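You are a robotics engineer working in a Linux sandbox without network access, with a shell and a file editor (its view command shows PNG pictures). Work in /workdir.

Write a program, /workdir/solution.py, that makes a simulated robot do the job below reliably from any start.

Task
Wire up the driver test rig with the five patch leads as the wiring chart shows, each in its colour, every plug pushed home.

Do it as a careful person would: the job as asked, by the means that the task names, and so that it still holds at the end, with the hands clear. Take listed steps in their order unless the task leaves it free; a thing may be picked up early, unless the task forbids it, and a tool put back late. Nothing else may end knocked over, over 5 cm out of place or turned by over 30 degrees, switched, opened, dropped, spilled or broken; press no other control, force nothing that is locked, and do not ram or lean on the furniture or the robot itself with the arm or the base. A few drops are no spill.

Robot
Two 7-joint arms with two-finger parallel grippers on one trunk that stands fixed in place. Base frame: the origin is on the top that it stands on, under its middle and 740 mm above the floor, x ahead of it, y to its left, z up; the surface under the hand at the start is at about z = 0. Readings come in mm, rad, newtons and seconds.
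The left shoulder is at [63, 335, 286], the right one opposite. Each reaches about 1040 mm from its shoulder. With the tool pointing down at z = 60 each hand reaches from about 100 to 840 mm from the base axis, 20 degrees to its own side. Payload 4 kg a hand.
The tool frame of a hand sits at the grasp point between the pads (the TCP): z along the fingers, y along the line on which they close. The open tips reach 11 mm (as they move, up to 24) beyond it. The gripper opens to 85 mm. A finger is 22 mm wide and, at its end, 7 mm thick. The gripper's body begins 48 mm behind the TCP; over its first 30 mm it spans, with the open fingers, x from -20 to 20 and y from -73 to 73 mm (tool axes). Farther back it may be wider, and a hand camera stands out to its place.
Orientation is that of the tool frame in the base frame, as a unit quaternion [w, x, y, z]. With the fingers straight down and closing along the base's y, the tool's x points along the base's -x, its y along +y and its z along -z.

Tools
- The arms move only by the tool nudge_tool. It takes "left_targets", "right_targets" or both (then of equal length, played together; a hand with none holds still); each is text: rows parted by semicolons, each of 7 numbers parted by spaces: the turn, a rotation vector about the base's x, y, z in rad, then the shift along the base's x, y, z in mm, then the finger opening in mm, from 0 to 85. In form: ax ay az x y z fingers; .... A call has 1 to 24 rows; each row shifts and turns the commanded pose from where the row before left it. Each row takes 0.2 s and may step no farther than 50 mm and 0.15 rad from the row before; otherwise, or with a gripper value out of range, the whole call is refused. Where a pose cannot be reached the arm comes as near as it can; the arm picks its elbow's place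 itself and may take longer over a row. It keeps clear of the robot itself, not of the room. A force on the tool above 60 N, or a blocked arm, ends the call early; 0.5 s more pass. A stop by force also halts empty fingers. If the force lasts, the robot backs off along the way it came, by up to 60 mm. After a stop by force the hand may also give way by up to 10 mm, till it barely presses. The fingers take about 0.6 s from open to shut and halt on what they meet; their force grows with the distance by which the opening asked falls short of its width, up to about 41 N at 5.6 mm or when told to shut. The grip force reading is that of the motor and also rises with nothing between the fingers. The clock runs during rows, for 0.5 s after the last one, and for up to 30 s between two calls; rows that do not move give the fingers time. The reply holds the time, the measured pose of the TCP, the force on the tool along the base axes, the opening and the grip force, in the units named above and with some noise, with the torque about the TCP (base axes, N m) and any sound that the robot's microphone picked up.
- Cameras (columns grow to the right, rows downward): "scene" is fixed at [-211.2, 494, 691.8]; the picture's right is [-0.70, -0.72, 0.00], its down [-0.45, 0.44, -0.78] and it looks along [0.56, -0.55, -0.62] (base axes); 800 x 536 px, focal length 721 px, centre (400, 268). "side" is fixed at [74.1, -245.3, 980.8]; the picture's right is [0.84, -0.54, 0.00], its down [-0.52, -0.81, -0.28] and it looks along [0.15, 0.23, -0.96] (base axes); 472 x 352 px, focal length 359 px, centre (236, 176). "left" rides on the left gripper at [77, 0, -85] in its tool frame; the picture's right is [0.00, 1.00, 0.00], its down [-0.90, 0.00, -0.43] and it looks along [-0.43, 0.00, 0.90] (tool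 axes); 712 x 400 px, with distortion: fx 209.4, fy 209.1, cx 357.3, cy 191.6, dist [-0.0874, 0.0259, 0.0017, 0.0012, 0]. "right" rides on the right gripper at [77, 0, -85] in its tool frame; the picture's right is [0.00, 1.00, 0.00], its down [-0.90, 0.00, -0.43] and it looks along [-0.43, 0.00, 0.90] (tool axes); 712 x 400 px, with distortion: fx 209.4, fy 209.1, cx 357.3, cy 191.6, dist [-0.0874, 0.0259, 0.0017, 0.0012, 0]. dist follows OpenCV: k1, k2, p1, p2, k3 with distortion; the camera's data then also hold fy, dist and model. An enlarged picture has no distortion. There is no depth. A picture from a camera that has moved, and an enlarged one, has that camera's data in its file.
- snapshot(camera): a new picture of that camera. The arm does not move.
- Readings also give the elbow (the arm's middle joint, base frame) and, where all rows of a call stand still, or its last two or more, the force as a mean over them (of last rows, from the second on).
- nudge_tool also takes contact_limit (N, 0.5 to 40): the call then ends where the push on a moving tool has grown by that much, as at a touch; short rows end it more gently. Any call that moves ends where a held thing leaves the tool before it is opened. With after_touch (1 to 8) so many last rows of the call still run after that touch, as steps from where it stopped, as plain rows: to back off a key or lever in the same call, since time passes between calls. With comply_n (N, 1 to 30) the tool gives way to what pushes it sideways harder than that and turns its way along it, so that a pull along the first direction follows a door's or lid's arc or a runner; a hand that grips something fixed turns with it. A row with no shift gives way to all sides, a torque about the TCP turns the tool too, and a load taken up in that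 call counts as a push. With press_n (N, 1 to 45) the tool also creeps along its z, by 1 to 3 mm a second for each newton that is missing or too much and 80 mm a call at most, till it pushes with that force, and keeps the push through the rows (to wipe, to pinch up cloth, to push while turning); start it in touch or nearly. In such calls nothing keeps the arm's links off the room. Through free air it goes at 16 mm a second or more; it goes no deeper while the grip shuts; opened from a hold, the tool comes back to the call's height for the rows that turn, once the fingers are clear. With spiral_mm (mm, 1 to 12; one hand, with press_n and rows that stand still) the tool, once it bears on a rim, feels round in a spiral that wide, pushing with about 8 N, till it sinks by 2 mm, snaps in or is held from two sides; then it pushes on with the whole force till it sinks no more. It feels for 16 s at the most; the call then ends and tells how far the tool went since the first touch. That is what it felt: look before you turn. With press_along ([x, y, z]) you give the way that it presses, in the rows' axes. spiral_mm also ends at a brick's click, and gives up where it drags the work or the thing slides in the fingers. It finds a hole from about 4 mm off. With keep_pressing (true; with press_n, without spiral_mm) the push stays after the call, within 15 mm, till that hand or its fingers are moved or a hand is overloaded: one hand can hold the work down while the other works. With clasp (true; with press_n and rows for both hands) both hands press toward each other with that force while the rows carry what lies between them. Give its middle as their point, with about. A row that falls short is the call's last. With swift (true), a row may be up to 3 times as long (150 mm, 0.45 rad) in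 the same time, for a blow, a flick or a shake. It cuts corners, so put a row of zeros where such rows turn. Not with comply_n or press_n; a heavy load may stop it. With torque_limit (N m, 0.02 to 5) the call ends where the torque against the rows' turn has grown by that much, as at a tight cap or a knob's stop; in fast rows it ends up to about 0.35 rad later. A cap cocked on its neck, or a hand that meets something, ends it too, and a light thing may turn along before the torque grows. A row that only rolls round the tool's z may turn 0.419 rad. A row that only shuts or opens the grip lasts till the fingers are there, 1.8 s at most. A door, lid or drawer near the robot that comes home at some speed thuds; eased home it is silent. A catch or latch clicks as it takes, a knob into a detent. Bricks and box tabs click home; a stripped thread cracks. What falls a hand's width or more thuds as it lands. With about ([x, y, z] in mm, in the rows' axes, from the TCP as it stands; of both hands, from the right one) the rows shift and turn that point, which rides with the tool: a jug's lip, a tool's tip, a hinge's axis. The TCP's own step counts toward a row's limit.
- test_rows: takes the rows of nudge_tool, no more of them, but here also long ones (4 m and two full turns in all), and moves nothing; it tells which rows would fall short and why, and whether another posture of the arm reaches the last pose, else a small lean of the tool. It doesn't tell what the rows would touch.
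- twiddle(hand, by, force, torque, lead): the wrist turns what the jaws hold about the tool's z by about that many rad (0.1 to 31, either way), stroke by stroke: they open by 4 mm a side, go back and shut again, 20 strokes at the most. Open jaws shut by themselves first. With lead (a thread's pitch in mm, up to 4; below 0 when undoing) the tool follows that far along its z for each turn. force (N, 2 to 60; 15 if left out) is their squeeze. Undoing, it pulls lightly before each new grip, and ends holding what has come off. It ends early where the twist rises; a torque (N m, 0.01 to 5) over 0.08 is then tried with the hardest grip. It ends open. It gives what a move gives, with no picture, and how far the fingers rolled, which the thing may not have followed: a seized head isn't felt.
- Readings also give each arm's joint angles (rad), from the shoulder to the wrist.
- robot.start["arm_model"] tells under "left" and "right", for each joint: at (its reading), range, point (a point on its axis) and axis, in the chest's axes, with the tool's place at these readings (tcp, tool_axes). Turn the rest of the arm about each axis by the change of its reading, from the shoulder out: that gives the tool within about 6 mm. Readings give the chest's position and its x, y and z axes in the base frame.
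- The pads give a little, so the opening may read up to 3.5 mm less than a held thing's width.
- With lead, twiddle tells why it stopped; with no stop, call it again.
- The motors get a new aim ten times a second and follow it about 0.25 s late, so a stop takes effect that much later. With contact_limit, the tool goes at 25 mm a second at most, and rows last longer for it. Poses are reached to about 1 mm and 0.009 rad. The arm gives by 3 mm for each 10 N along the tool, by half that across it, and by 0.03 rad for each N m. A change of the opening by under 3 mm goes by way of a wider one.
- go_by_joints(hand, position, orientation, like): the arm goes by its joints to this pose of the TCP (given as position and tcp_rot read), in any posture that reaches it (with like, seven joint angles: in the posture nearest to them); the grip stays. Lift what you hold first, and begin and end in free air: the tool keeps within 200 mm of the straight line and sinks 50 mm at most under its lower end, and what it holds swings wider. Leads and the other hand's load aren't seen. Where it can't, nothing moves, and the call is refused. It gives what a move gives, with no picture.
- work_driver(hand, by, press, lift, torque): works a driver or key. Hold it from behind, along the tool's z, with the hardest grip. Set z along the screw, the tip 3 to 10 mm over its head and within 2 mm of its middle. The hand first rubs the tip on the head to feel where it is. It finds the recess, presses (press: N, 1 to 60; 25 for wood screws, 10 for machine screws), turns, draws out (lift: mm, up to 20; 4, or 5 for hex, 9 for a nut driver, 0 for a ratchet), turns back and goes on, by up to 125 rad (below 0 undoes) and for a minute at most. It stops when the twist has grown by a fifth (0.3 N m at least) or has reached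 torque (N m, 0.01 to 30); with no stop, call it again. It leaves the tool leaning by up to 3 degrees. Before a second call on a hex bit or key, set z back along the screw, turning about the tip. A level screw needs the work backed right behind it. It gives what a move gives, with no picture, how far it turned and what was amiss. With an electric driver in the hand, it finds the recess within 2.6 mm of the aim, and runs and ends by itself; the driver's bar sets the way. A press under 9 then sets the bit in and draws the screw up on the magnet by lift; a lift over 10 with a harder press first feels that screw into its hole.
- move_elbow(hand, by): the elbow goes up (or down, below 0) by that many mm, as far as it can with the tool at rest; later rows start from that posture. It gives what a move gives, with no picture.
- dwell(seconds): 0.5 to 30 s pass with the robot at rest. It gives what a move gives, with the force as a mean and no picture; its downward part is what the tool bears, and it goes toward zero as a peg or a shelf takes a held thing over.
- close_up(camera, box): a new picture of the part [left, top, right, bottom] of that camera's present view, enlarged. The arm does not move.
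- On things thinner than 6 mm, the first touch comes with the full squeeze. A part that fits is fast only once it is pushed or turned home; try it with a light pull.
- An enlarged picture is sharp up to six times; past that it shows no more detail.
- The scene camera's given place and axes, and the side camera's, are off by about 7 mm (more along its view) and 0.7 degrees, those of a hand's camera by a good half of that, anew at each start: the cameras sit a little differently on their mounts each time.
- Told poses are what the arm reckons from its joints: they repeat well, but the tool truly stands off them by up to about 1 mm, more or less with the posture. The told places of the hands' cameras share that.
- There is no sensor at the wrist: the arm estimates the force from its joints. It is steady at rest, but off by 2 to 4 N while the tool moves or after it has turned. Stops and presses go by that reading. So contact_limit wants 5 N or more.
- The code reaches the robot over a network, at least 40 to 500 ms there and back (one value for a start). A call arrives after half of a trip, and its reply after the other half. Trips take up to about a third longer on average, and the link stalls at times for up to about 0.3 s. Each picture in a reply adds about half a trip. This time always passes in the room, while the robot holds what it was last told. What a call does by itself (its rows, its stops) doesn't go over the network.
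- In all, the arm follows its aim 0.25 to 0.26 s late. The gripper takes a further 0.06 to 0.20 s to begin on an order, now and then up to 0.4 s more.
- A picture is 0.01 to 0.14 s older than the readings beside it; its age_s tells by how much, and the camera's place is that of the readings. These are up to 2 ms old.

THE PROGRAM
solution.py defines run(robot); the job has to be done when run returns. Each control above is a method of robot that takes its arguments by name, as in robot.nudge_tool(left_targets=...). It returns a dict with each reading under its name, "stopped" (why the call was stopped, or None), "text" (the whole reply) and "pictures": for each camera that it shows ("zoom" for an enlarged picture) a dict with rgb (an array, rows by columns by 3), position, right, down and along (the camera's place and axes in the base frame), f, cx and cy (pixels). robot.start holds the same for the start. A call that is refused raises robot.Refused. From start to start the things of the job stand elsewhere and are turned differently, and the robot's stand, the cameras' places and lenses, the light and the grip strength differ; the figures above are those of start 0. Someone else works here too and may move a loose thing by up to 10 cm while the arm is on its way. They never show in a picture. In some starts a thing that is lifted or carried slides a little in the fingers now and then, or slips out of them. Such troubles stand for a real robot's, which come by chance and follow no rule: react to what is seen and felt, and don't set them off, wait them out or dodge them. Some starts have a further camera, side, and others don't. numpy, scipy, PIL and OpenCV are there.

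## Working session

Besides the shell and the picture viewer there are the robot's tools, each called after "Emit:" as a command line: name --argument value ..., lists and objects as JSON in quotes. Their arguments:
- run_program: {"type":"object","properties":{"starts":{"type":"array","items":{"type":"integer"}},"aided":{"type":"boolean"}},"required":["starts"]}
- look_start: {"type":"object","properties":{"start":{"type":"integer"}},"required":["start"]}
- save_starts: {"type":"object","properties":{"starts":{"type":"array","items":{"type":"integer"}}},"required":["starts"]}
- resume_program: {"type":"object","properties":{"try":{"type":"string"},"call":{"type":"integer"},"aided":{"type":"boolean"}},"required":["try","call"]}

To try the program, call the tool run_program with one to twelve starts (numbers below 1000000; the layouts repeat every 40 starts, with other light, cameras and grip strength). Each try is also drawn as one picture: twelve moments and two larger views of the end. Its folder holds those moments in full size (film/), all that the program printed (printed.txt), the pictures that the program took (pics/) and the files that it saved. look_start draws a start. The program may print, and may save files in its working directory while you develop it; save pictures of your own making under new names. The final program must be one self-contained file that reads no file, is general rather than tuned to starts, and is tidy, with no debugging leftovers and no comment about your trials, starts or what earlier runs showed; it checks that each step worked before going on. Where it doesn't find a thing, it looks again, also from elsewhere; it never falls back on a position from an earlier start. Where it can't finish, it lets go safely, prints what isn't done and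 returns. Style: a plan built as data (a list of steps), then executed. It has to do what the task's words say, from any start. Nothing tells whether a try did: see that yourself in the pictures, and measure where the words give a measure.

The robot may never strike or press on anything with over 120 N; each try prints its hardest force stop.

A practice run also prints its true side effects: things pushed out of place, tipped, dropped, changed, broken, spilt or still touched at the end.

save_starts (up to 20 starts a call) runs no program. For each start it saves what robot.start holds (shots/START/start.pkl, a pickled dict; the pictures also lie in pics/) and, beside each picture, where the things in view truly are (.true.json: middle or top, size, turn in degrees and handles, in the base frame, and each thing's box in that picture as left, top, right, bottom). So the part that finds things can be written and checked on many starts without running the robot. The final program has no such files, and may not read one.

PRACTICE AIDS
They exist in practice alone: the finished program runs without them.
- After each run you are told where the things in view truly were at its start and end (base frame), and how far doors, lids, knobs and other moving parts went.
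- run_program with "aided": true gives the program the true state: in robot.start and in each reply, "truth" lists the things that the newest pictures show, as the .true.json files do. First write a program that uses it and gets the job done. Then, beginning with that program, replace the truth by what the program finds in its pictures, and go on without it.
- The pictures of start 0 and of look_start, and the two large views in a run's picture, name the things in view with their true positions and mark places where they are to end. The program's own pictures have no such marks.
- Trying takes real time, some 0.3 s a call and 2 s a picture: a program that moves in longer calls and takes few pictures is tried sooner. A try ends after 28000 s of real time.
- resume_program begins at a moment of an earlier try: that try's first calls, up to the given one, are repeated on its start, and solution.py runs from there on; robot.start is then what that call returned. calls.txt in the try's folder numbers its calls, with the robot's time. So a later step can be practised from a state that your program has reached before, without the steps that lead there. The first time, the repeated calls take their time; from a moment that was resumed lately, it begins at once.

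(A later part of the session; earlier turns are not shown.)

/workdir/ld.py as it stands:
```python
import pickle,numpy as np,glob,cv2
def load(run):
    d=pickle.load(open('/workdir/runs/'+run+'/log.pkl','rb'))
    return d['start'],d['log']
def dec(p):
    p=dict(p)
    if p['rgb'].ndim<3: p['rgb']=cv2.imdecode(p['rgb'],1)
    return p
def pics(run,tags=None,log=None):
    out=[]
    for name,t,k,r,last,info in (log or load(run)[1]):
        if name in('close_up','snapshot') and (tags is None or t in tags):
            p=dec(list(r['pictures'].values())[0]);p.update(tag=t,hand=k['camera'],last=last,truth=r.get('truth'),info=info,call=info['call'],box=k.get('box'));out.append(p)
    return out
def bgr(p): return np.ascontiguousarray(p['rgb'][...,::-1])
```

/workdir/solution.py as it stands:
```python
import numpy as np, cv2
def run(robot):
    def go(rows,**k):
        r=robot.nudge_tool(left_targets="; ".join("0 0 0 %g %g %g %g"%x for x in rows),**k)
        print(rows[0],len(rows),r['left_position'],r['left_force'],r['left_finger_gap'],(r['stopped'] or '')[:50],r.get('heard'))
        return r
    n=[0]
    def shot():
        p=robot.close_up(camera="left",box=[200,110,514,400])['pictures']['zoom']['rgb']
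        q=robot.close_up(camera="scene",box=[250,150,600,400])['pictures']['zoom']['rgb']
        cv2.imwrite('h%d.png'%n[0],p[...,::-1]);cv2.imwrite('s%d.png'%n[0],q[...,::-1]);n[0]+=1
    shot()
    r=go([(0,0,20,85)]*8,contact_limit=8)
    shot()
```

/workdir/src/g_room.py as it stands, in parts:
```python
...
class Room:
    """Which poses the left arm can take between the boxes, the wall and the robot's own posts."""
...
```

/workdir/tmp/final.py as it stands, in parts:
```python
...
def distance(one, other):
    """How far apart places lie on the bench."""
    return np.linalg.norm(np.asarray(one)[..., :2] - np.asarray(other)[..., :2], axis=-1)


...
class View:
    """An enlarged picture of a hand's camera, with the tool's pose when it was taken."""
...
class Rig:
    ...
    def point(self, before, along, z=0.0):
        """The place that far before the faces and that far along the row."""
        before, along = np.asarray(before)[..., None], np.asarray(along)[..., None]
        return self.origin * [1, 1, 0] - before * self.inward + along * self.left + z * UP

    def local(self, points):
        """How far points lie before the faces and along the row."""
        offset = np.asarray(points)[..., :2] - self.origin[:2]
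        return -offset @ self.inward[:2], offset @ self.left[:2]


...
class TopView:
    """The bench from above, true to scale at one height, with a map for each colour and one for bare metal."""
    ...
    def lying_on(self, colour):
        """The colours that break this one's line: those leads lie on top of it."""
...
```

View /workdir/tmp/a.png

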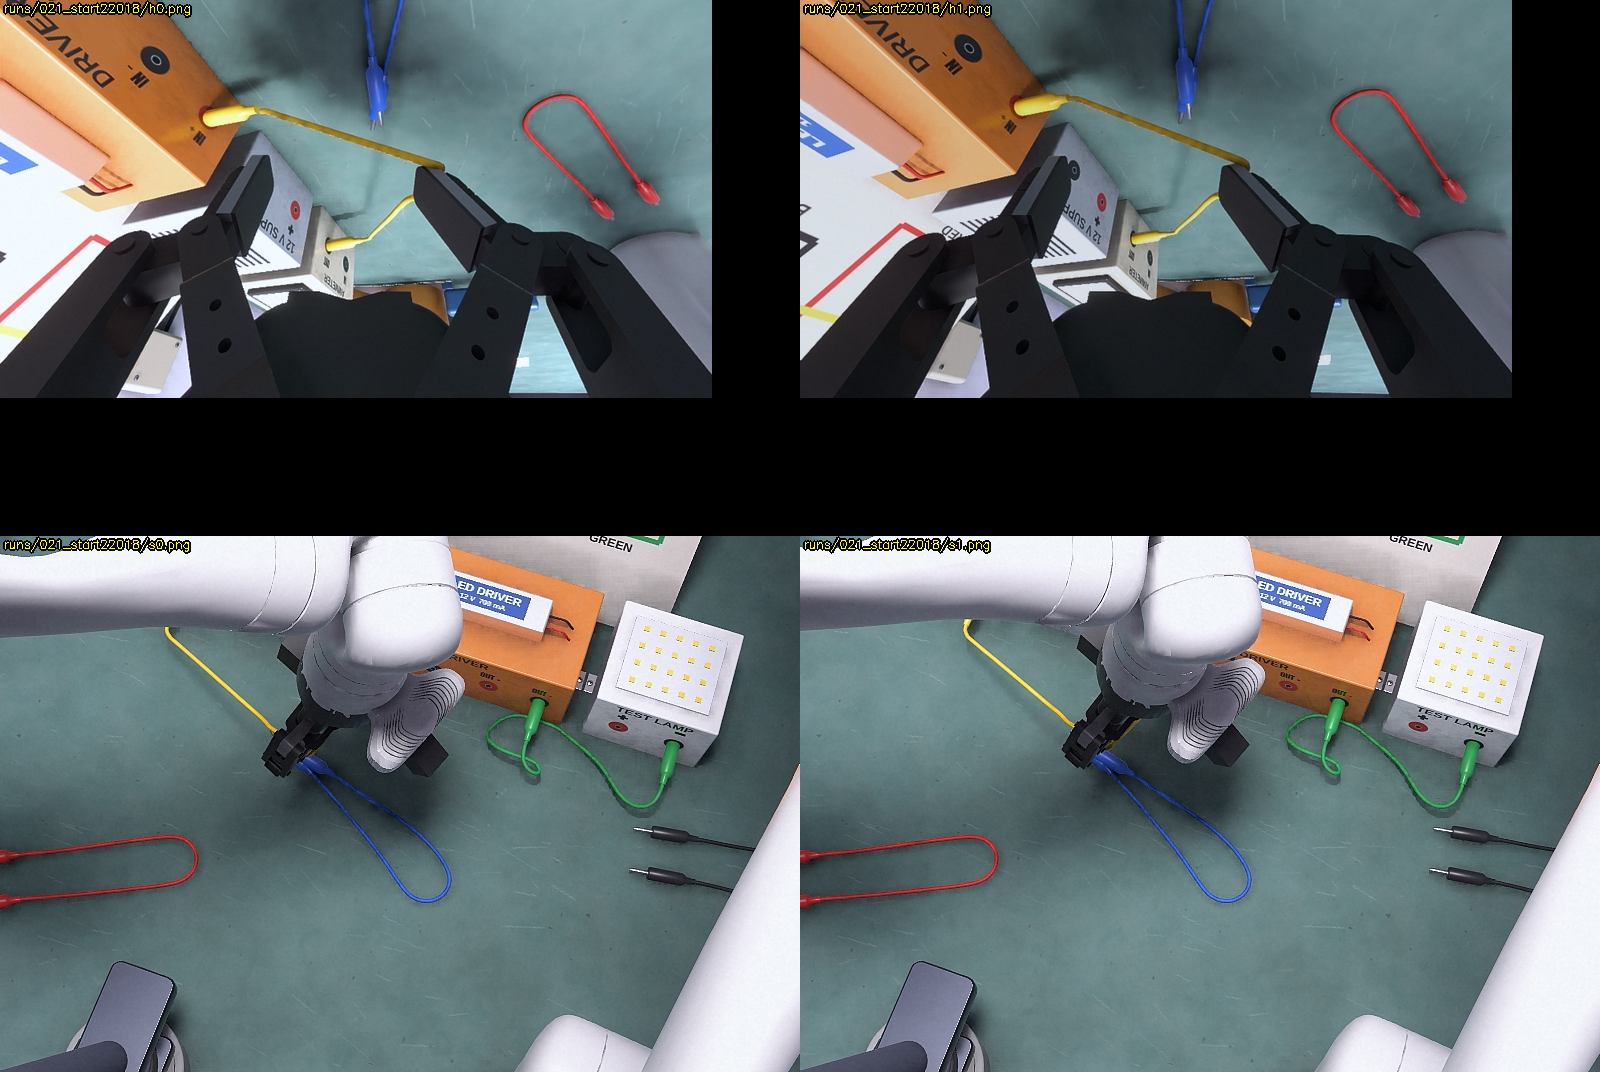

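```bash
cd /workdir; cat > t20.py <<'EOF'
import sys,os,pickle,re
from ld import *
exec(''.join(open(f'src/{f}.py').read() for f in ('a_head','b_geom','c_rig','d_bench','e_held','f_arms','g_room')))
class R: pass
chart='red yellow red black yellow black blue green blue green'.split()
rows=[]
for run in sorted(os.listdir('runs')):
    if not run.startswith(('015','016','017','018','020')): continue
    st,L=load(run);inf=next(e[5] for e in L if 'shift' in e[5]);rig=Rig(**inf['rig']);r=R();r.start=st
    arm=Arm(r,'left');arm.mount.shift,arm.mount.turn=inf['shift'],inf['turn'];room=Room(arm,rig)
    P=pics(run,['over'],L);N=open('runs/'+run+'/notes.txt').read().splitlines();m=rig.origin[:2]
    ontop=None
    for k,l in enumerate(N):
        g=re.match(r'(\d+) t\d+ grasp \((\w+) (\w+) \[\s*(\S+)\s+(\S+)\s*\]',l)
        if not g: continue
        call,kind,col,place=int(g[1]),g[2],g[3],np.array([float(g[4]),float(g[5])])
        if not any('landing' in x for x in N[k:k+4]): continue
        if col==ontop: continue
        ov=[p for p in P if p['call']<call][-2:];filled=ov[0]['info']['filled']
        c0=int([x for x in N[k:k+4] if 'landing' in x][0].split()[0])
        e=next(e for e in L if e[5]['call']==c0+1)
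        stop=(e[3].get('stopped') or '');snag='force' in stop
        if not stop: ontop=col
        wired=[c for c in COLOURS if all(i in filled for i in range(10) if chart[i]==c)]
        if not wired: continue
        top=TopView([View(p,arm.mount) for p in ov],(20,m[1]-580),m+(0,435),1.0,room.on_bench)
        before,along=rig.local(top.grid);d=-999;near=999
        for c in wired:
            lo,hi=sorted(rig.along[[i for i in range(10) if chart[i]==c]])
            pts=top.grid[(top.maps[c]>0.6)&(before<240)&(along>lo-70)&(along<hi+70)][:,:2]
            if len(pts): near=min(near,distance(pts,place).min())
            pts=np.vstack([pts,rig.point(0,np.array([lo,hi]))[:,:2]]).astype(np.float32)
            d=max(d,cv2.pointPolygonTest(cv2.convexHull(pts),tuple(map(float,place)),True))
        rows.append((round(d),round(near),run,call,kind,col,snag,sorted(top.lying_on(col)&set(wired))))
for r in sorted(rows,reverse=True):
    if r[0]>-30 or r[6]: print(*r)
print(len(rows))
EOF
python3 t20.py
```

```text
61 17 018_start3018 159 plug blue False ['black', 'yellow']
55 37 020_start22018 106 plug blue True ['yellow']
54 38 016_start3018 163 plug blue True ['yellow']
52 47 015_start39 194 plug green False ['blue']
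47 52 015_start39 209 plug green False ['blue']
38 18 017_start1011 281 plug blue True ['red', 'yellow']
36 8 018_start16008 232 plug blue True ['black', 'yellow']
35 6 018_start16008 249 plug blue True ['black', 'yellow']
34 17 016_start8039 192 plug yellow False ['blue']
29 15 018_start16008 216 plug blue True ['black', 'yellow']
26 18 016_start3018 179 plug blue True ['yellow']
25 10 017_start1011 458 plug yellow False ['red']
24 20 016_start1011 212 plug blue False ['black', 'red', 'yellow']
24 19 015_start34 109 plug black False ['blue', 'green']
23 11 020_start27001 118 plug blue False ['black']
22 15 020_start16008 176 plug yellow False ['blue', 'green']
21 29 015_start30 192 cable blue False ['black', 'red', 'yellow']
21 17 018_start1011 208 plug blue False ['black', 'red', 'yellow']
15 9 016_start9031 167 plug black True ['blue', 'green']
14 14 020_start23022 106 plug blue False ['black']
11 8 016_start4022 255 plug yellow False ['black']
10 7 015_start36 175 plug blue False ['red', 'yellow']
5 15 020_start16008 120 plug blue False ['black']
1 30 020_start20011 146 plug black False []
-5 13 015_start4 236 plug yellow False ['black']
-7 14 020_start21012 244 plug yellow False []
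-7 10 020_start23022 147 plug yellow False ['black']
-8 14 020_start26039 225 plug yellow False ['blue']
-9 15 015_start1 175 plug yellow False []
-10 16 016_start11001 182 plug yellow False []
-10 14 015_start38 196 plug yellow False []
-13 20 018_start13030 197 cable blue False ['black', 'red', 'yellow']
-13 16 018_start14033 144 plug yellow False []
-13 16 018_start11001 194 plug yellow False []
-13 13 015_start38 68 plug green False []
-14 16 015_start33 148 plug yellow False []
-14 14 015_start4 150 plug green False []
-15 17 016_start6024 193 plug green False []
-15 16 015_start5 203 plug yellow False []
-15 15 015_start2 154 plug yellow False []
-16 16 020_start30026 62 plug green False []
-17 17 017_start1011 296 plug blue False ['black', 'red', 'yellow']
-19 19 020_start24024 193 plug black False ['blue', 'green']
-20 23 020_start26039 109 plug blue False ['black']
-20 20 018_start3018 104 plug black False ['yellow']
-21 39 016_start3018 201 plug blue False ['yellow']
-21 21 020_start27001 63 plug black False ['green']
-21 21 020_start22018 193 plug black False []
-21 21 017_start2014 75 plug green False []
-22 22 015_start5 78 plug green False []
-23 24 016_start6024 112 plug blue False ['yellow']
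-23 23 016_start10036 211 plug black False ['blue', 'green']
-25 25 017_start11001 122 plug black False ['green']
-27 27 020_start16008 77 plug black False ['green']
-28 30 016_start10036 168 plug yellow False []
-29 29 018_start16008 171 plug black False ['green', 'yellow']
-29 29 015_start36 219 plug black False ['blue', 'green']
222
```

```bash
cd /workdir && ls && wc -l src/*.py && cat build.py
```

```text
am.py
am2.py
build.py
co.py
dv.py
e1.py
e2.py
e3.py
e4.py
e5.py
en.py
hd.py
held_data.py
hv.py
kin.py
ld.py
lib0.py
lib1.py
mont.py
mv.py
old
ov.py
pics
pu.py
rdn.py
runs
seat.py
shots
so.py
solution.py
src
start0
t1.py
t10.py
t11.py
t12.py
t13.py
t14.py
t15.py
t16.py
t17.py
t18.py
t19.py
t2.py
t20.py
t3.py
t4.py
t5.py
t6.py
t7.py
t8.py
t9.py
tmp
top_data.py
tr.py
trk.py
trk2.py
   16 src/a_head.py
  107 src/b_geom.py
  183 src/c_rig.py
  188 src/d_bench.py
   70 src/e_held.py
  141 src/f_arms.py
  134 src/g_room.py
  529 src/h_job.py
   50 src/z_dbg.py
 1418 total
import glob,sys,re
final=len(sys.argv)>1 and sys.argv[1]=='final'
s=''.join(open(f).read() for f in sorted(glob.glob('/workdir/src/*.py')) if not(final and 'z_dbg' in f))
if final: s=''.join(l for l in s.splitlines(True) if '# DBG' not in l)
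open(sys.argv[2] if len(sys.argv)>2 else '/workdir/solution.py','w').write(s)
compile(s,'s','exec')
```

```bash
cd /workdir && cat src/h_job.py
```

```text
# ---------------------------------------------------------------- the job

VIEWPOINTS = ((275, 0, -4), (250, -170, -4), (330, 110, -14))    # x, y from the rig's middle, tilt
SEATING_FORCE = 14.5


class Job:
    def __init__(self, robot):
        self.arm, self.idle_arm = Arm(robot, "left"), Arm(robot, "right")
        self.rig = self.room = self.chart = self.top = self.plugs = self.order = None
        self.filled = set()      # sockets whose plug snapped home
        self.watched = set()     # sockets whose look is checked against that after every step
        self.doubtful = set()    # sockets that the fingers have to check
        self.outs = {}           # how far each socket's plug stood out at the last look
        self.pops = 0            # the sounds of a plug leaving its socket that are accounted for
        self.tried = []          # where the lead in work was gripped since a plug last went home

    def sockets_of(self, colour):
        return {index for index, shown in enumerate(self.chart) if shown == colour}

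    def wired(self, colour):
        return self.chart is not None and self.sockets_of(colour) <= self.filled - self.doubtful

    def gate(self, index):
        """Where the cable leaves a plug that sits in this socket."""
        return self.rig.point(BARREL_FRONT - SLEEVE_END, self.rig.along[index])[:2]

    # ------------------------------------------------------------ getting ready

    def raise_idle_arm(self):
        self.idle_arm.jump(pose_at((520, -335), 620, 180, -60))

    def find_rig(self):
        for y, tilt in ((30, 8), (-90, 14), (80, 2)):
            self.arm.jump(pose_at((300, y), 300, 0, tilt))
            self.rig = find_driver([self.arm.look(box) for box in ((0, 0, 400, 226), (312, 0, 712, 226))])
            if self.rig is not None:
                return
        raise Trouble("the driver box was not found")

    def measure_sockets(self):
        """Find where the hand's camera sits, and the sockets as this arm reckons them."""
        arm, rough = self.arm, self.rig
        near, middle = min(120, 90 - rough.origin[1]), min(0, 70 - rough.origin[1])
        for back in (0.0, 20.0, -15.0):
            arm.move(pose_at(rough.point(10 + back, middle), 250, 0, 40), grip=OPEN, settle=2)
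            outline = FingerOutline(arm.look((222, 190, 492, 342)), arm.gap)
            if not outline.place_camera():
                continue
            views = []
            for before, along, height, tilt in ((40, middle, 230, 18), (80, near, 135, 22), (80, near - 200, 135, 22)):
                arm.move(pose_at(rough.point(before + back, along), height, 0, tilt), settle=3)
                reach = 300 if height > 200 else 230
                for ends in ((along - reach, along + 30), (along - 30, along + reach)):
                    corners = [rough.point(0, np.clip(end, -305, 305), z) for end in ends for z in (0, 72)]
                    views.append(arm.look(arm.box_round(corners)))
            self.rig = measure_rig(views, rough, outline)
            note("survey", self.rig and self.rig.origin, arm.mount.shift, np.degrees(arm.mount.turn))  # DBG
            if self.rig is not None:
                self.room = Room(arm, self.rig)
                return
        raise Trouble("the ten sockets were not found")

    def read_wiring(self):
        for before, along, tilt in ((10, -24, 48), (-10, -50, 53), (30, 0, 50)):
            self.arm.move(pose_at(self.rig.point(before, min(along, 70 - self.rig.origin[1])), 250, 0, tilt), settle=1)
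            left, top, right, bottom = self.arm.box_round([self.rig.point(-250, end, 185) for end in (-250, 210)])
            self.chart = read_chart(self.arm.look((left, top - 60, right, bottom + 60)))
            if self.chart is not None:
                return
        raise Trouble("the wiring chart could not be read")

    # ------------------------------------------------------------ looking at the leads

    def overview(self, viewpoint=VIEWPOINTS[0]):
        """Look down on the whole bench and on the plugs in their sockets."""
        arm, rig = self.arm, self.rig
        x, sideways, tilt = viewpoint
        pose, here = pose_at((x, min(rig.origin[1], 40.0) + sideways), 300, 0, tilt), arm.pose
        try:
            arm.move(pose_at(here, max(here[2], 170), *here[3:]), pose, settle=1)
        except Trouble as trouble:
            note("overview", trouble)  # DBG
            arm.jump(pose)
        joints = arm.reading("joint angles")
        if abs(joints[2]) > 0.6 or joints[1] < 0 or abs(joints[4]) > 1.0:
            arm.jump(pose)
        views = [arm.look(box) for box in ((0, 0, 400, 226), (312, 0, 712, 226))]
        tag("over", 2, rig=rig, filled=self.filled, shift=arm.mount.shift, turn=arm.mount.turn)  # DBG
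        middle = rig.origin[:2]
        self.top = TopView(views, (20, middle[1] - 580), middle + (0, 435), 1.0, self.room.on_bench)
        self.plugs = {colour: self.top.plugs(colour) for colour in COLOURS}
        self.check_sockets(TopView(views, middle - (150, 320), middle + (0, 320), 0.7, self.room.on_bench, rig.origin[2]))

    def check_sockets(self, seats):
        """Doubt a socket where a plug is missing or hangs loose, and all of them if one was heard to come out."""
        self.outs = {index: seats.stand_out(self.chart[index], self.rig.socket(index), self.rig.yaw) for index in range(SOCKET_COUNT)}
        self.doubtful |= {index for index in self.watched if (self.outs[index] < math.inf) != (index in self.filled)}
        if self.arm.heard.count("pop") > self.pops:
            self.doubtful |= self.filled
        self.pops = self.arm.heard.count("pop")
        if self.doubtful: note("DOUBT", self.doubtful, self.outs)  # DBG

    def loose_plugs(self, colour):
        """The plugs of that colour that lie on the bench."""
        seated = [self.rig.socket(index) - 10 * self.rig.inward for index in self.sockets_of(colour) & self.filled]
        plugs = [plug for plug in self.plugs[colour] if all(distance(plug.place, place) > 40 for place in seated)]
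        return plugs[:2 - len(seated)]

    def choose_order(self):
        """The order in which the fewest leads are pulled from under others, or have wired cables laid over them."""
        places = {colour: [self.rig.local(plug.place) for plug in self.loose_plugs(colour)] for colour in COLOURS}
        above = {colour: self.top.lying_on(colour) for colour in COLOURS}

        def harm(first, later):
            low, high = sorted(self.rig.along[list(self.sockets_of(first))])
            covered = sum(before < 200 and low - 40 < along < high + 40 for before, along in places[later])
            nearest = min((before for before, _ in places[first]), default=400)
            return covered + 2.8 * (later in above[first]) + nearest / 600

        self.order = min(itertools.permutations(COLOURS),
                         key=lambda order: sum(harm(*pair) for pair in itertools.combinations(order, 2)))
        note("order", self.order, {k: v for k, v in above.items() if v})  # DBG

    # ------------------------------------------------------------ choosing

    def setbacks(self, places, within=15):
        return sum(distance(places, earlier) < within for earlier in self.tried)

    def open_sockets(self, colour, hold):
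        """The empty sockets of that colour that a plug so held can be brought into."""
        return [index for index in sorted(self.sockets_of(colour) - self.filled) if self.room.aim_pose(hold, index) is not None]

    def best_grasp(self, pieces):
        """The easiest way to grip one of these pieces, with all that counts against it as its cost."""
        options = []
        for piece in pieces:
            doubt = 2.0 * self.setbacks(piece.place) + 4 * max(0.0, 1.1 - piece.score)
            for grasp in sorted(self.room.grasps(piece), key=lambda grasp: grasp.cost)[:6]:
                grasp.cost += finger_room(self.top, grasp)[0] + doubt
                if grasp.firm:
                    grasp.cost += abs(grasp.pose[3]) / 250 + 2.0 * (not self.open_sockets(piece.colour, usual_hold(grasp.pose[4])))
                options.append(grasp)
        return min(options, key=lambda grasp: grasp.cost, default=None)

    def choose_grasp(self, colour):
        """A loose plug if one can be had, else the cable of a loose lead; None if the lead has to come out again."""
        for viewpoint in VIEWPOINTS[1:]:
            if not self.loose_plugs(colour):
                self.overview(viewpoint)
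        grasp = self.best_grasp(self.loose_plugs(colour))
        note("choose", colour, [(p.place, p.yaw, p.score) for p in self.loose_plugs(colour)], grasp and grasp.cost)  # DBG
        if self.sockets_of(colour) & self.filled:
            return grasp if grasp is not None and grasp.cost < 8 and len(self.tried) < 5 else None
        if grasp is not None and len(self.tried) % 4 == 3:
            grasp.cost += 6    # plugs that keep failing may be caught on each other: lifting the cable parts them
        if grasp is None or grasp.cost > 6:
            cable = self.best_grasp(self.top.cables(colour)[:40])
            grasp = min(filter(None, (grasp, cable)), key=lambda grasp: grasp.cost + 2 * (grasp is cable), default=None)
        if grasp is None:
            raise Trouble("no part of it can be gripped")
        return grasp

    def crowding(self, spots, radius, colour):
        """What speaks against laying a plug on these spots: other leads there, and above all their loose plugs."""
        plugs = [plug for name in COLOURS if name != colour for plug in self.loose_plugs(name)]
        return 12 * self.top.clutter(spots, radius, colour) + sum(1.5 * ramp(distance(spots, plug.place), 2 * radius, radius) for plug in plugs)

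    def landing(self, colour, goal):
        """The cost and the place of the best spot for the free end of a lead whose held end goes to the goal."""
        spots = self.room.spots
        costs = (4 * (1 - self.room.ease(spots, bearing(spots - goal), 35, 35)) + self.crowding(spots, 45, colour)
                 + np.maximum(np.abs(distance(spots, goal) - 205) - 40, 0) / 8 + 100 * ~self.room.hang_pose(spots)[1])
        return costs.min(), spots[costs.argmin()]

    def resting_pose(self, grasp):
        """The pose that lays what is gripped on a free spot, where it is easy to take up again."""
        spots, piece = self.room.spots, grasp.piece
        for index in self.sockets_of(piece.colour) & self.filled:
            spots = spots[distance(spots, self.gate(index)) < TETHER]
        crowding = self.crowding(spots, 35, piece.colour) + 0.7 * self.setbacks(spots, 45)
        options = []
        for turn in range(-150, 151, 30):
            poses = shifted(grip_pose(spots, grasp.pose[3] + turn, grasp.pose[4]), 2 * UP)
            yaw = (piece.yaw + turn + 70) % 360 - 70
            costs = (6 * (1 - self.room.ease(spots, yaw, 18, 20)) + crowding + distance(spots, self.arm.place) / 400
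                     + abs(turn) / 300 + abs(yaw - 45) / 300)
            allowed = self.room.allows(poses)
            options += zip(costs[allowed], poses[allowed])
        if not options:
            raise Trouble(f"there is no room to lay the {piece.colour} lead down")
        return min(options, key=lambda option: option[0])[1]

    # ------------------------------------------------------------ handling

    def close_on(self, pose, opening, gaps):
        """Lower the open fingers to this pose and shut them on something of that width."""
        arm = self.arm
        arm.move(drawn_back(pose, 80), drawn_back(pose, 23), grip=opening, step=35, settle=3)
        if arm.slide(pose[:3] - arm.place, step=5, contact_limit=8):
            note("descent stopped", arm.place - pose[:3])  # DBG
            if arm.place[2] > pose[2] + 4:
                raise Trouble("the fingers landed on something")
            arm.slide(0.5 * UP)
        arm.fingers(0.0)
        note("grip", pose, opening, "gap", arm.gap)  # DBG
        return gaps[0] < arm.gap < gaps[1]

    def pick_up(self, grasp):
        """Look at the piece from close by and grip it where it then lies."""
        arm, seen = self.arm, grasp.piece
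        hover = drawn_back(grasp.pose)
        hover = self.room.first_allowed(np.array([shifted(hover, 25 * heading(hover[3])), hover]))[0]
        arm.move(shifted(hover, 55 * UP), hover, settle=3)
        top = TopView([arm.look((200, 50, 514, 226))], seen.place - 100, seen.place + 100, 0.5, self.room.on_bench)
        tag("hover", grasp=grasp.pose)  # DBG
        pieces, period = (top.plugs(seen.colour), 360) if seen.kind == "plug" else (top.cables(seen.colour), 180)
        near = [piece for piece in pieces if distance(piece.place, seen.place) < 15 and (piece.yaw - seen.yaw + 20) % period < 40]
        if not near:
            raise Trouble(f"the {seen.kind} is not where it was seen")
        piece = min(near, key=lambda piece: distance(piece.place, seen.place))
        grasp = min(self.room.grasps(piece), key=lambda new: np.abs(new.pose - grasp.pose)[3:].sum(), default=None)
        if grasp is None or abs(grasp.pose[3] - hover[3]) > 30:
            raise Trouble(f"the {seen.kind} lies out of reach")
        cost, opening, slide = finger_room(top, grasp)
        note("grasp", piece, "cost", cost, "firm", grasp.firm)  # DBG
        if not self.close_on(shifted(grasp.pose, slide * heading(grasp.pose[3])), opening, GAPS[piece.kind]):
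            raise Trouble(f"the fingers did not close on the {seen.kind} alone")
        grasp.firm &= arm.place[2] < grasp.pose[2] + 2
        return grasp, hold_of(piece, arm.pose)

    def grip_seated(self, index, out):
        """Grip the plug that stands that far out of a socket; tells whether one was there."""
        pose = self.room.aim_pose(self.room.seated_hold(index), index, out - PIN_LENGTH)
        self.arm.move(shifted(drawn_back(pose), 55 * UP - 20 * self.rig.inward))
        return self.close_on(pose, 26, GAPS["seated plug"])

    def settle_doubt(self, index):
        """Feel whether there is a plug in this socket, and push it home."""
        note("FEEL", index)  # DBG
        self.doubtful.discard(index)
        self.watched.discard(index)
        out = self.outs[index]
        if not self.grip_seated(index, np.clip(out, 3.0, 10.0) if out < math.inf else 3.0):
            self.filled.discard(index)
        elif self.push_home(index, self.room.seated_hold(index), self.arm.heard.count("snap")):
            self.filled.add(index)
        elif index not in self.filled and self.holds_plug():
            self.carry(*self.pull_out(index))

    def pull_out(self, index):
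        """Draw the gripped plug out of its socket. It slides in the fingers as it comes, so the grip is not firm."""
        note("PULL", index)  # DBG
        self.filled.discard(index)
        self.arm.slide(-(PIN_LENGTH + 26) * self.rig.inward, step=4, settle=2)
        self.pops = self.arm.heard.count("pop")
        return Grasp(Piece("plug", self.chart[index], self.arm.place[:2], self.rig.yaw), self.arm.pose, False, 0.0), usual_hold()

    def lifted(self):
        """Two poses that take the hand off the bench and away from the boxes."""
        here = self.arm.pose
        out = -max(0.0, 90 - self.rig.local(here)[0]) * self.rig.inward
        return shifted(drawn_back(here, 35), 0.3 * out), shifted(drawn_back(here, 35), out + 35 * UP)

    def haul(self, *poses):
        """Move with a lead in the fingers. Among wired leads go gently, and have them checked if it catches."""
        try:
            self.arm.move(*poses, step=28, settle=3, **({"contact_limit": 12} if self.filled else {}))
        except Trouble:
            if self.holds_something():
                self.doubtful |= self.filled
            raise

    def lower_to(self, goal):
        self.haul(pose_at(goal, CARRY_HEIGHT, *goal[3:]), goal)

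    def let_go(self):
        """Open the fingers, draw them back from among the leads and spread them, so that no cable stays on them."""
        arm = self.arm
        if arm.grip == 0:
            arm.fingers(max(24.0, arm.gap + 6))
        if arm.place[2] < CARRY_HEIGHT:
            out = -max(0.0, 45 - self.rig.local(arm.place)[0]) * self.rig.inward
            arm.slide(-20 * arm.tool[:, 2] + 0.2 * out, step=20)
            arm.slide(-60 * arm.tool[:, 2] + 0.8 * out, step=40, settle=1)
        arm.fingers(OPEN)

    def depth(self, index, hold):
        """How far the held plug's pin is in the socket."""
        return (self.arm.place + self.arm.tool @ hold.tip - self.rig.socket(index)) @ self.rig.inward

    def holds_plug(self):
        return self.arm.grip == 0 and self.arm.gap > GAPS["plug"][0]

    def holds_something(self):
        return self.arm.grip == 0 and self.arm.gap > GAPS["cable"][0]

    def load(self):
        """The force with which the hand pushes towards the sockets, and a shift that eases the load across that."""
        force, inward = self.arm.reading("force"), self.rig.inward
        return -force @ inward, (force - (force @ inward) * inward) / (2.5 * STIFFNESS)

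    def push(self, index, hold):
        """Push the plug on into its socket with about the force that seats it."""
        way = max(PIN_LENGTH - self.depth(index, hold), 0) + max((SEATING_FORCE - self.load()[0]) / STIFFNESS, 3)
        self.arm.slide(way * self.rig.inward, step=3, settle=2, contact_limit=SEATING_FORCE + 8)
        arm = self.arm; note("push", 15, "depth", self.depth(index, hold), arm.reading("force"), arm.state.get("heard"), bool(arm.state["stopped"]), "gap", arm.gap)  # DBG

    def ease_off(self):
        for _ in range(3):
            pushing, aside = self.load()
            if abs(pushing) > 2.5 or np.linalg.norm(aside) > 1.5:
                self.arm.slide(aside - pushing / STIFFNESS * self.rig.inward, step=4, settle=2)

    def push_home(self, index, hold, snaps, pushes=3):
        """Push until one more snap is heard, then the last bit of the way; tells whether it was.

        A plug that resists is not forced: there may be a cable between it and the box.
        """
        def snapped():
            return self.arm.heard.count("snap") > snaps

        for _ in range(pushes):
            if self.holds_plug() and not snapped() and self.load()[0] < SEATING_FORCE + 4:
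                self.push(index, hold)
        if not snapped():
            self.ease_off()    # a jammed plug may straighten and snap as the load comes off
        if self.holds_plug() and snapped():
            self.push(index, hold)
        self.ease_off()
        return snapped()

    def check_hold(self, index, hold):
        """See how the plug sits in the fingers now. One that stays askew is better gripped anew, if that may help."""
        arm = self.arm
        if not self.holds_plug():
            raise Trouble("the plug has slipped out of the fingers")
        view = arm.look(arm.box_round(arm.place + np.array([(42, 0, 22), (-52, 0, 22), (-40, 0, 5)]) @ arm.tool.T))
        tag("aim", 1, hold=hold, rig=self.rig, shift=arm.mount.shift, turn=arm.mount.turn)  # DBG
        seen = see_hold(view, hold) or hold
        sunk = (hold.tip - seen.pitched(0.0).tip) @ hold.axes[2]
        if self.room.aim_pose(seen.levelled(), index) is not None:
            seen = seen.levelled()
        if (abs(seen.pitch) > 13 or sunk > 3.6) and len(self.tried) < 3:
            raise Trouble("the plug has shifted in the fingers")
        return seen

    def enter(self, index, hold, rise):
        """Put the pin's tip into the socket, and lever a plug that is still pitched straight there."""
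        arm, inward = self.arm, self.rig.inward
        near = self.room.aim_pose(hold, index, 5.0)
        if near is None:
            raise Trouble("the plug has slid too far in the fingers")
        arm.move(drawn_back(near, rise), step=8, settle=3)
        arm.slide(14 * inward, step=3, contact_limit=12)
        note("enter", index, "rise", rise, "roll", near[5], "depth", self.depth(index, hold), arm.reading("force"), "gap", arm.gap, "tilt", near[4])  # DBG
        if abs(hold.pitch) > 3 and self.depth(index, hold) > 1.5:
            arm.slide(arm.tool @ (hold.tip - hold.pitched(0.0).tip), step=2, settle=2)
            hold = hold.pitched(0.0)
            note("lever", self.depth(index, hold), arm.reading("force"), "gap", arm.gap)  # DBG
            arm.slide(max(9 - self.depth(index, hold), 1) * inward, step=3, contact_limit=10)
            note("levered", self.depth(index, hold), arm.reading("force"), "gap", arm.gap)  # DBG
        return hold

    def grip_anew(self, index, hold):
        """Take a fresh, straight hold of a plug that sticks half way in its socket."""
        out = np.clip(PIN_LENGTH - self.depth(index, hold), 3.0, 8.0)
        self.ease_off()
        self.arm.fingers(24.0)
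        hold = self.room.seated_hold(index)
        self.arm.move(self.room.aim_pose(hold, index, out - PIN_LENGTH), step=5, settle=2)
        self.arm.fingers(0.0)
        note("ANEW", index, "out", out, "tilt", hold.tilt, "gap", self.arm.gap, self.arm.reading("force"))  # DBG
        return hold

    def plug_into(self, index, gripped):
        """Bring the plug before its socket, feel the pin in and push until the plug snaps home."""
        arm, inward, snaps = self.arm, self.rig.inward, self.arm.heard.count("snap")
        self.lower_to(self.room.first_allowed(np.array([self.room.aim_pose(gripped, index, by) for by in (45, 30, 14)]))[0])
        self.watched.add(index)
        for rise in (1.0, 3.5, -1.5, 6.0, -4.0):
            hold = self.enter(index, self.check_hold(index, gripped), rise)
            if self.depth(index, hold) > 3.5:
                break
            arm.slide(-(self.depth(index, hold) + 14) * inward, settle=3)
        else:
            raise Trouble("the pin missed the socket")
        self.push(index, hold)
        stuck = arm.heard.count("snap") == snaps and self.holds_plug() and self.depth(index, hold) > 7
        if stuck:
            hold = self.grip_anew(index, hold)
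        if not self.push_home(index, hold, snaps, pushes=3 if stuck else 0):
            if self.holds_plug():
                self.pull_out(index)
            else:
                self.let_go()
            raise Trouble("the plug did not snap home")
        self.filled.add(index)
        self.tried = []

    def put_down(self, goal):
        note("put down", goal)  # DBG
        if self.arm.place[2] < CARRY_HEIGHT - 10:
            self.haul(*self.lifted())
        self.lower_to(goal)

    def give_up(self, grasp):
        """Lay down what is still in the fingers, on a good spot if the arm gets there."""
        self.arm.slide(np.zeros(3), settle=3)
        if self.holds_something():
            try:
                self.put_down(self.resting_pose(grasp))
            except Trouble:
                self.arm.slide((32 - self.arm.place[2]) * UP, contact_limit=8)

    def carry(self, grasp, hold):
        """Bring a gripped plug into a socket, or else to a better place.

        A loose lead is first lifted till it hangs free, so that it comes to lie on top of the others.
        Its right socket is better filled first: the hand then turns the other plug without twisting the cable.
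        """
        colour = grasp.piece.colour
        sockets = self.open_sockets(colour, hold) if grasp.firm else []
        rest = None if sockets else self.resting_pose(grasp)
        goals = {index: self.gate(index) for index in sockets} or {None: rest[:2]}
        try:
            if self.sockets_of(colour) & self.filled:
                index = next(iter(goals))
                self.haul(*self.lifted())
            else:
                landings = {index: self.landing(colour, goal) for index, goal in goals.items()}
                index = min(landings, key=lambda index: landings[index][0] + 1.5 * (index == min(self.sockets_of(colour))))
                note("landing", index, landings[index])  # DBG
                self.haul(*self.lifted(), self.room.hang_pose(landings[index][1])[0])
            if sockets:
                self.plug_into(index, hold)
            else:
                self.put_down(rest)
        except Trouble as trouble:
            note("holding", trouble, self.arm.gap, self.arm.pose)  # DBG
            self.give_up(grasp)
            raise

    def advance(self, colour):
        """Do the next thing that this lead needs."""
        for index in self.sockets_of(colour) & self.doubtful:
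            return self.settle_doubt(index)
        grasp = self.choose_grasp(colour)
        if grasp is not None:
            self.tried.append(grasp.piece.place)
            return self.carry(*self.pick_up(grasp))
        index, self.tried = min(self.sockets_of(colour) & self.filled), []
        if self.grip_seated(index, 0.0):
            return self.carry(*self.pull_out(index))
        self.filled.discard(index)

    def wire(self, colour):
        """Go on with a lead until both its plugs have snapped home and are seen in their sockets."""
        self.tried = []
        for _ in range(10):
            if self.wired(colour):
                return
            try:
                self.advance(colour)
            except Trouble as trouble:
                note("TROUBLE", trouble)  # DBG
                print(f"The {colour} lead: {trouble}.")
            self.let_go()
            self.overview()

    def withdraw(self):
        """Set down whatever is still held, let go and lift the hand."""
        arm = self.arm
        if self.room is None:
            return
        if self.holds_something() and arm.place[2] > CARRY_HEIGHT:
            arm.slide(-max(0.0, 90 - self.rig.local(arm.place)[0]) * self.rig.inward)
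            arm.slide((32 - arm.place[2]) * UP, contact_limit=8)
        self.let_go()


# ---------------------------------------------------------------- the plan

ROUNDS = 3    # later rounds do nothing unless a lead was left unfinished or has been disturbed


@dataclass
class Step:
    name: str
    action: object
    arguments: tuple = ()


def survey_plan():
    return [Step("raising the right arm", Job.raise_idle_arm),
            Step("finding the rig", Job.find_rig),
            Step("measuring the sockets", Job.measure_sockets),
            Step("reading the chart", Job.read_wiring),
            Step("looking for the leads", Job.overview),
            Step("choosing their order", Job.choose_order)]


def wiring_plan(order):
    return [Step(f"wiring the {colour} lead", Job.wire, (colour,)) for colour in ROUNDS * order]


def execute(job, plan):
    """Run the steps in their order; tells whether all of them went through."""
    for step in plan:
        try:
            step.action(job, *step.arguments)
        except Exception as error:
            import traceback; note("STOP", traceback.format_exc())  # DBG
            print(f"Stopped while {step.name}: {error}.")
            return False
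    return True


def run(robot):
    robot = Recorder(robot)  # DBG
    job = Job(robot)
    if not (execute(job, survey_plan()) and execute(job, wiring_plan(job.order))):
        execute(job, [Step("letting go", Job.withdraw)])
    print(len(job.filled), [w for w in job.arm.heard.split() if w != "snap"])  # DBG
    robot.save()  # DBG
    missing = [colour for colour in COLOURS if not job.wired(colour)]
    print(f"Not wired: {', '.join(missing)}." if missing else "All five leads are wired.")
```

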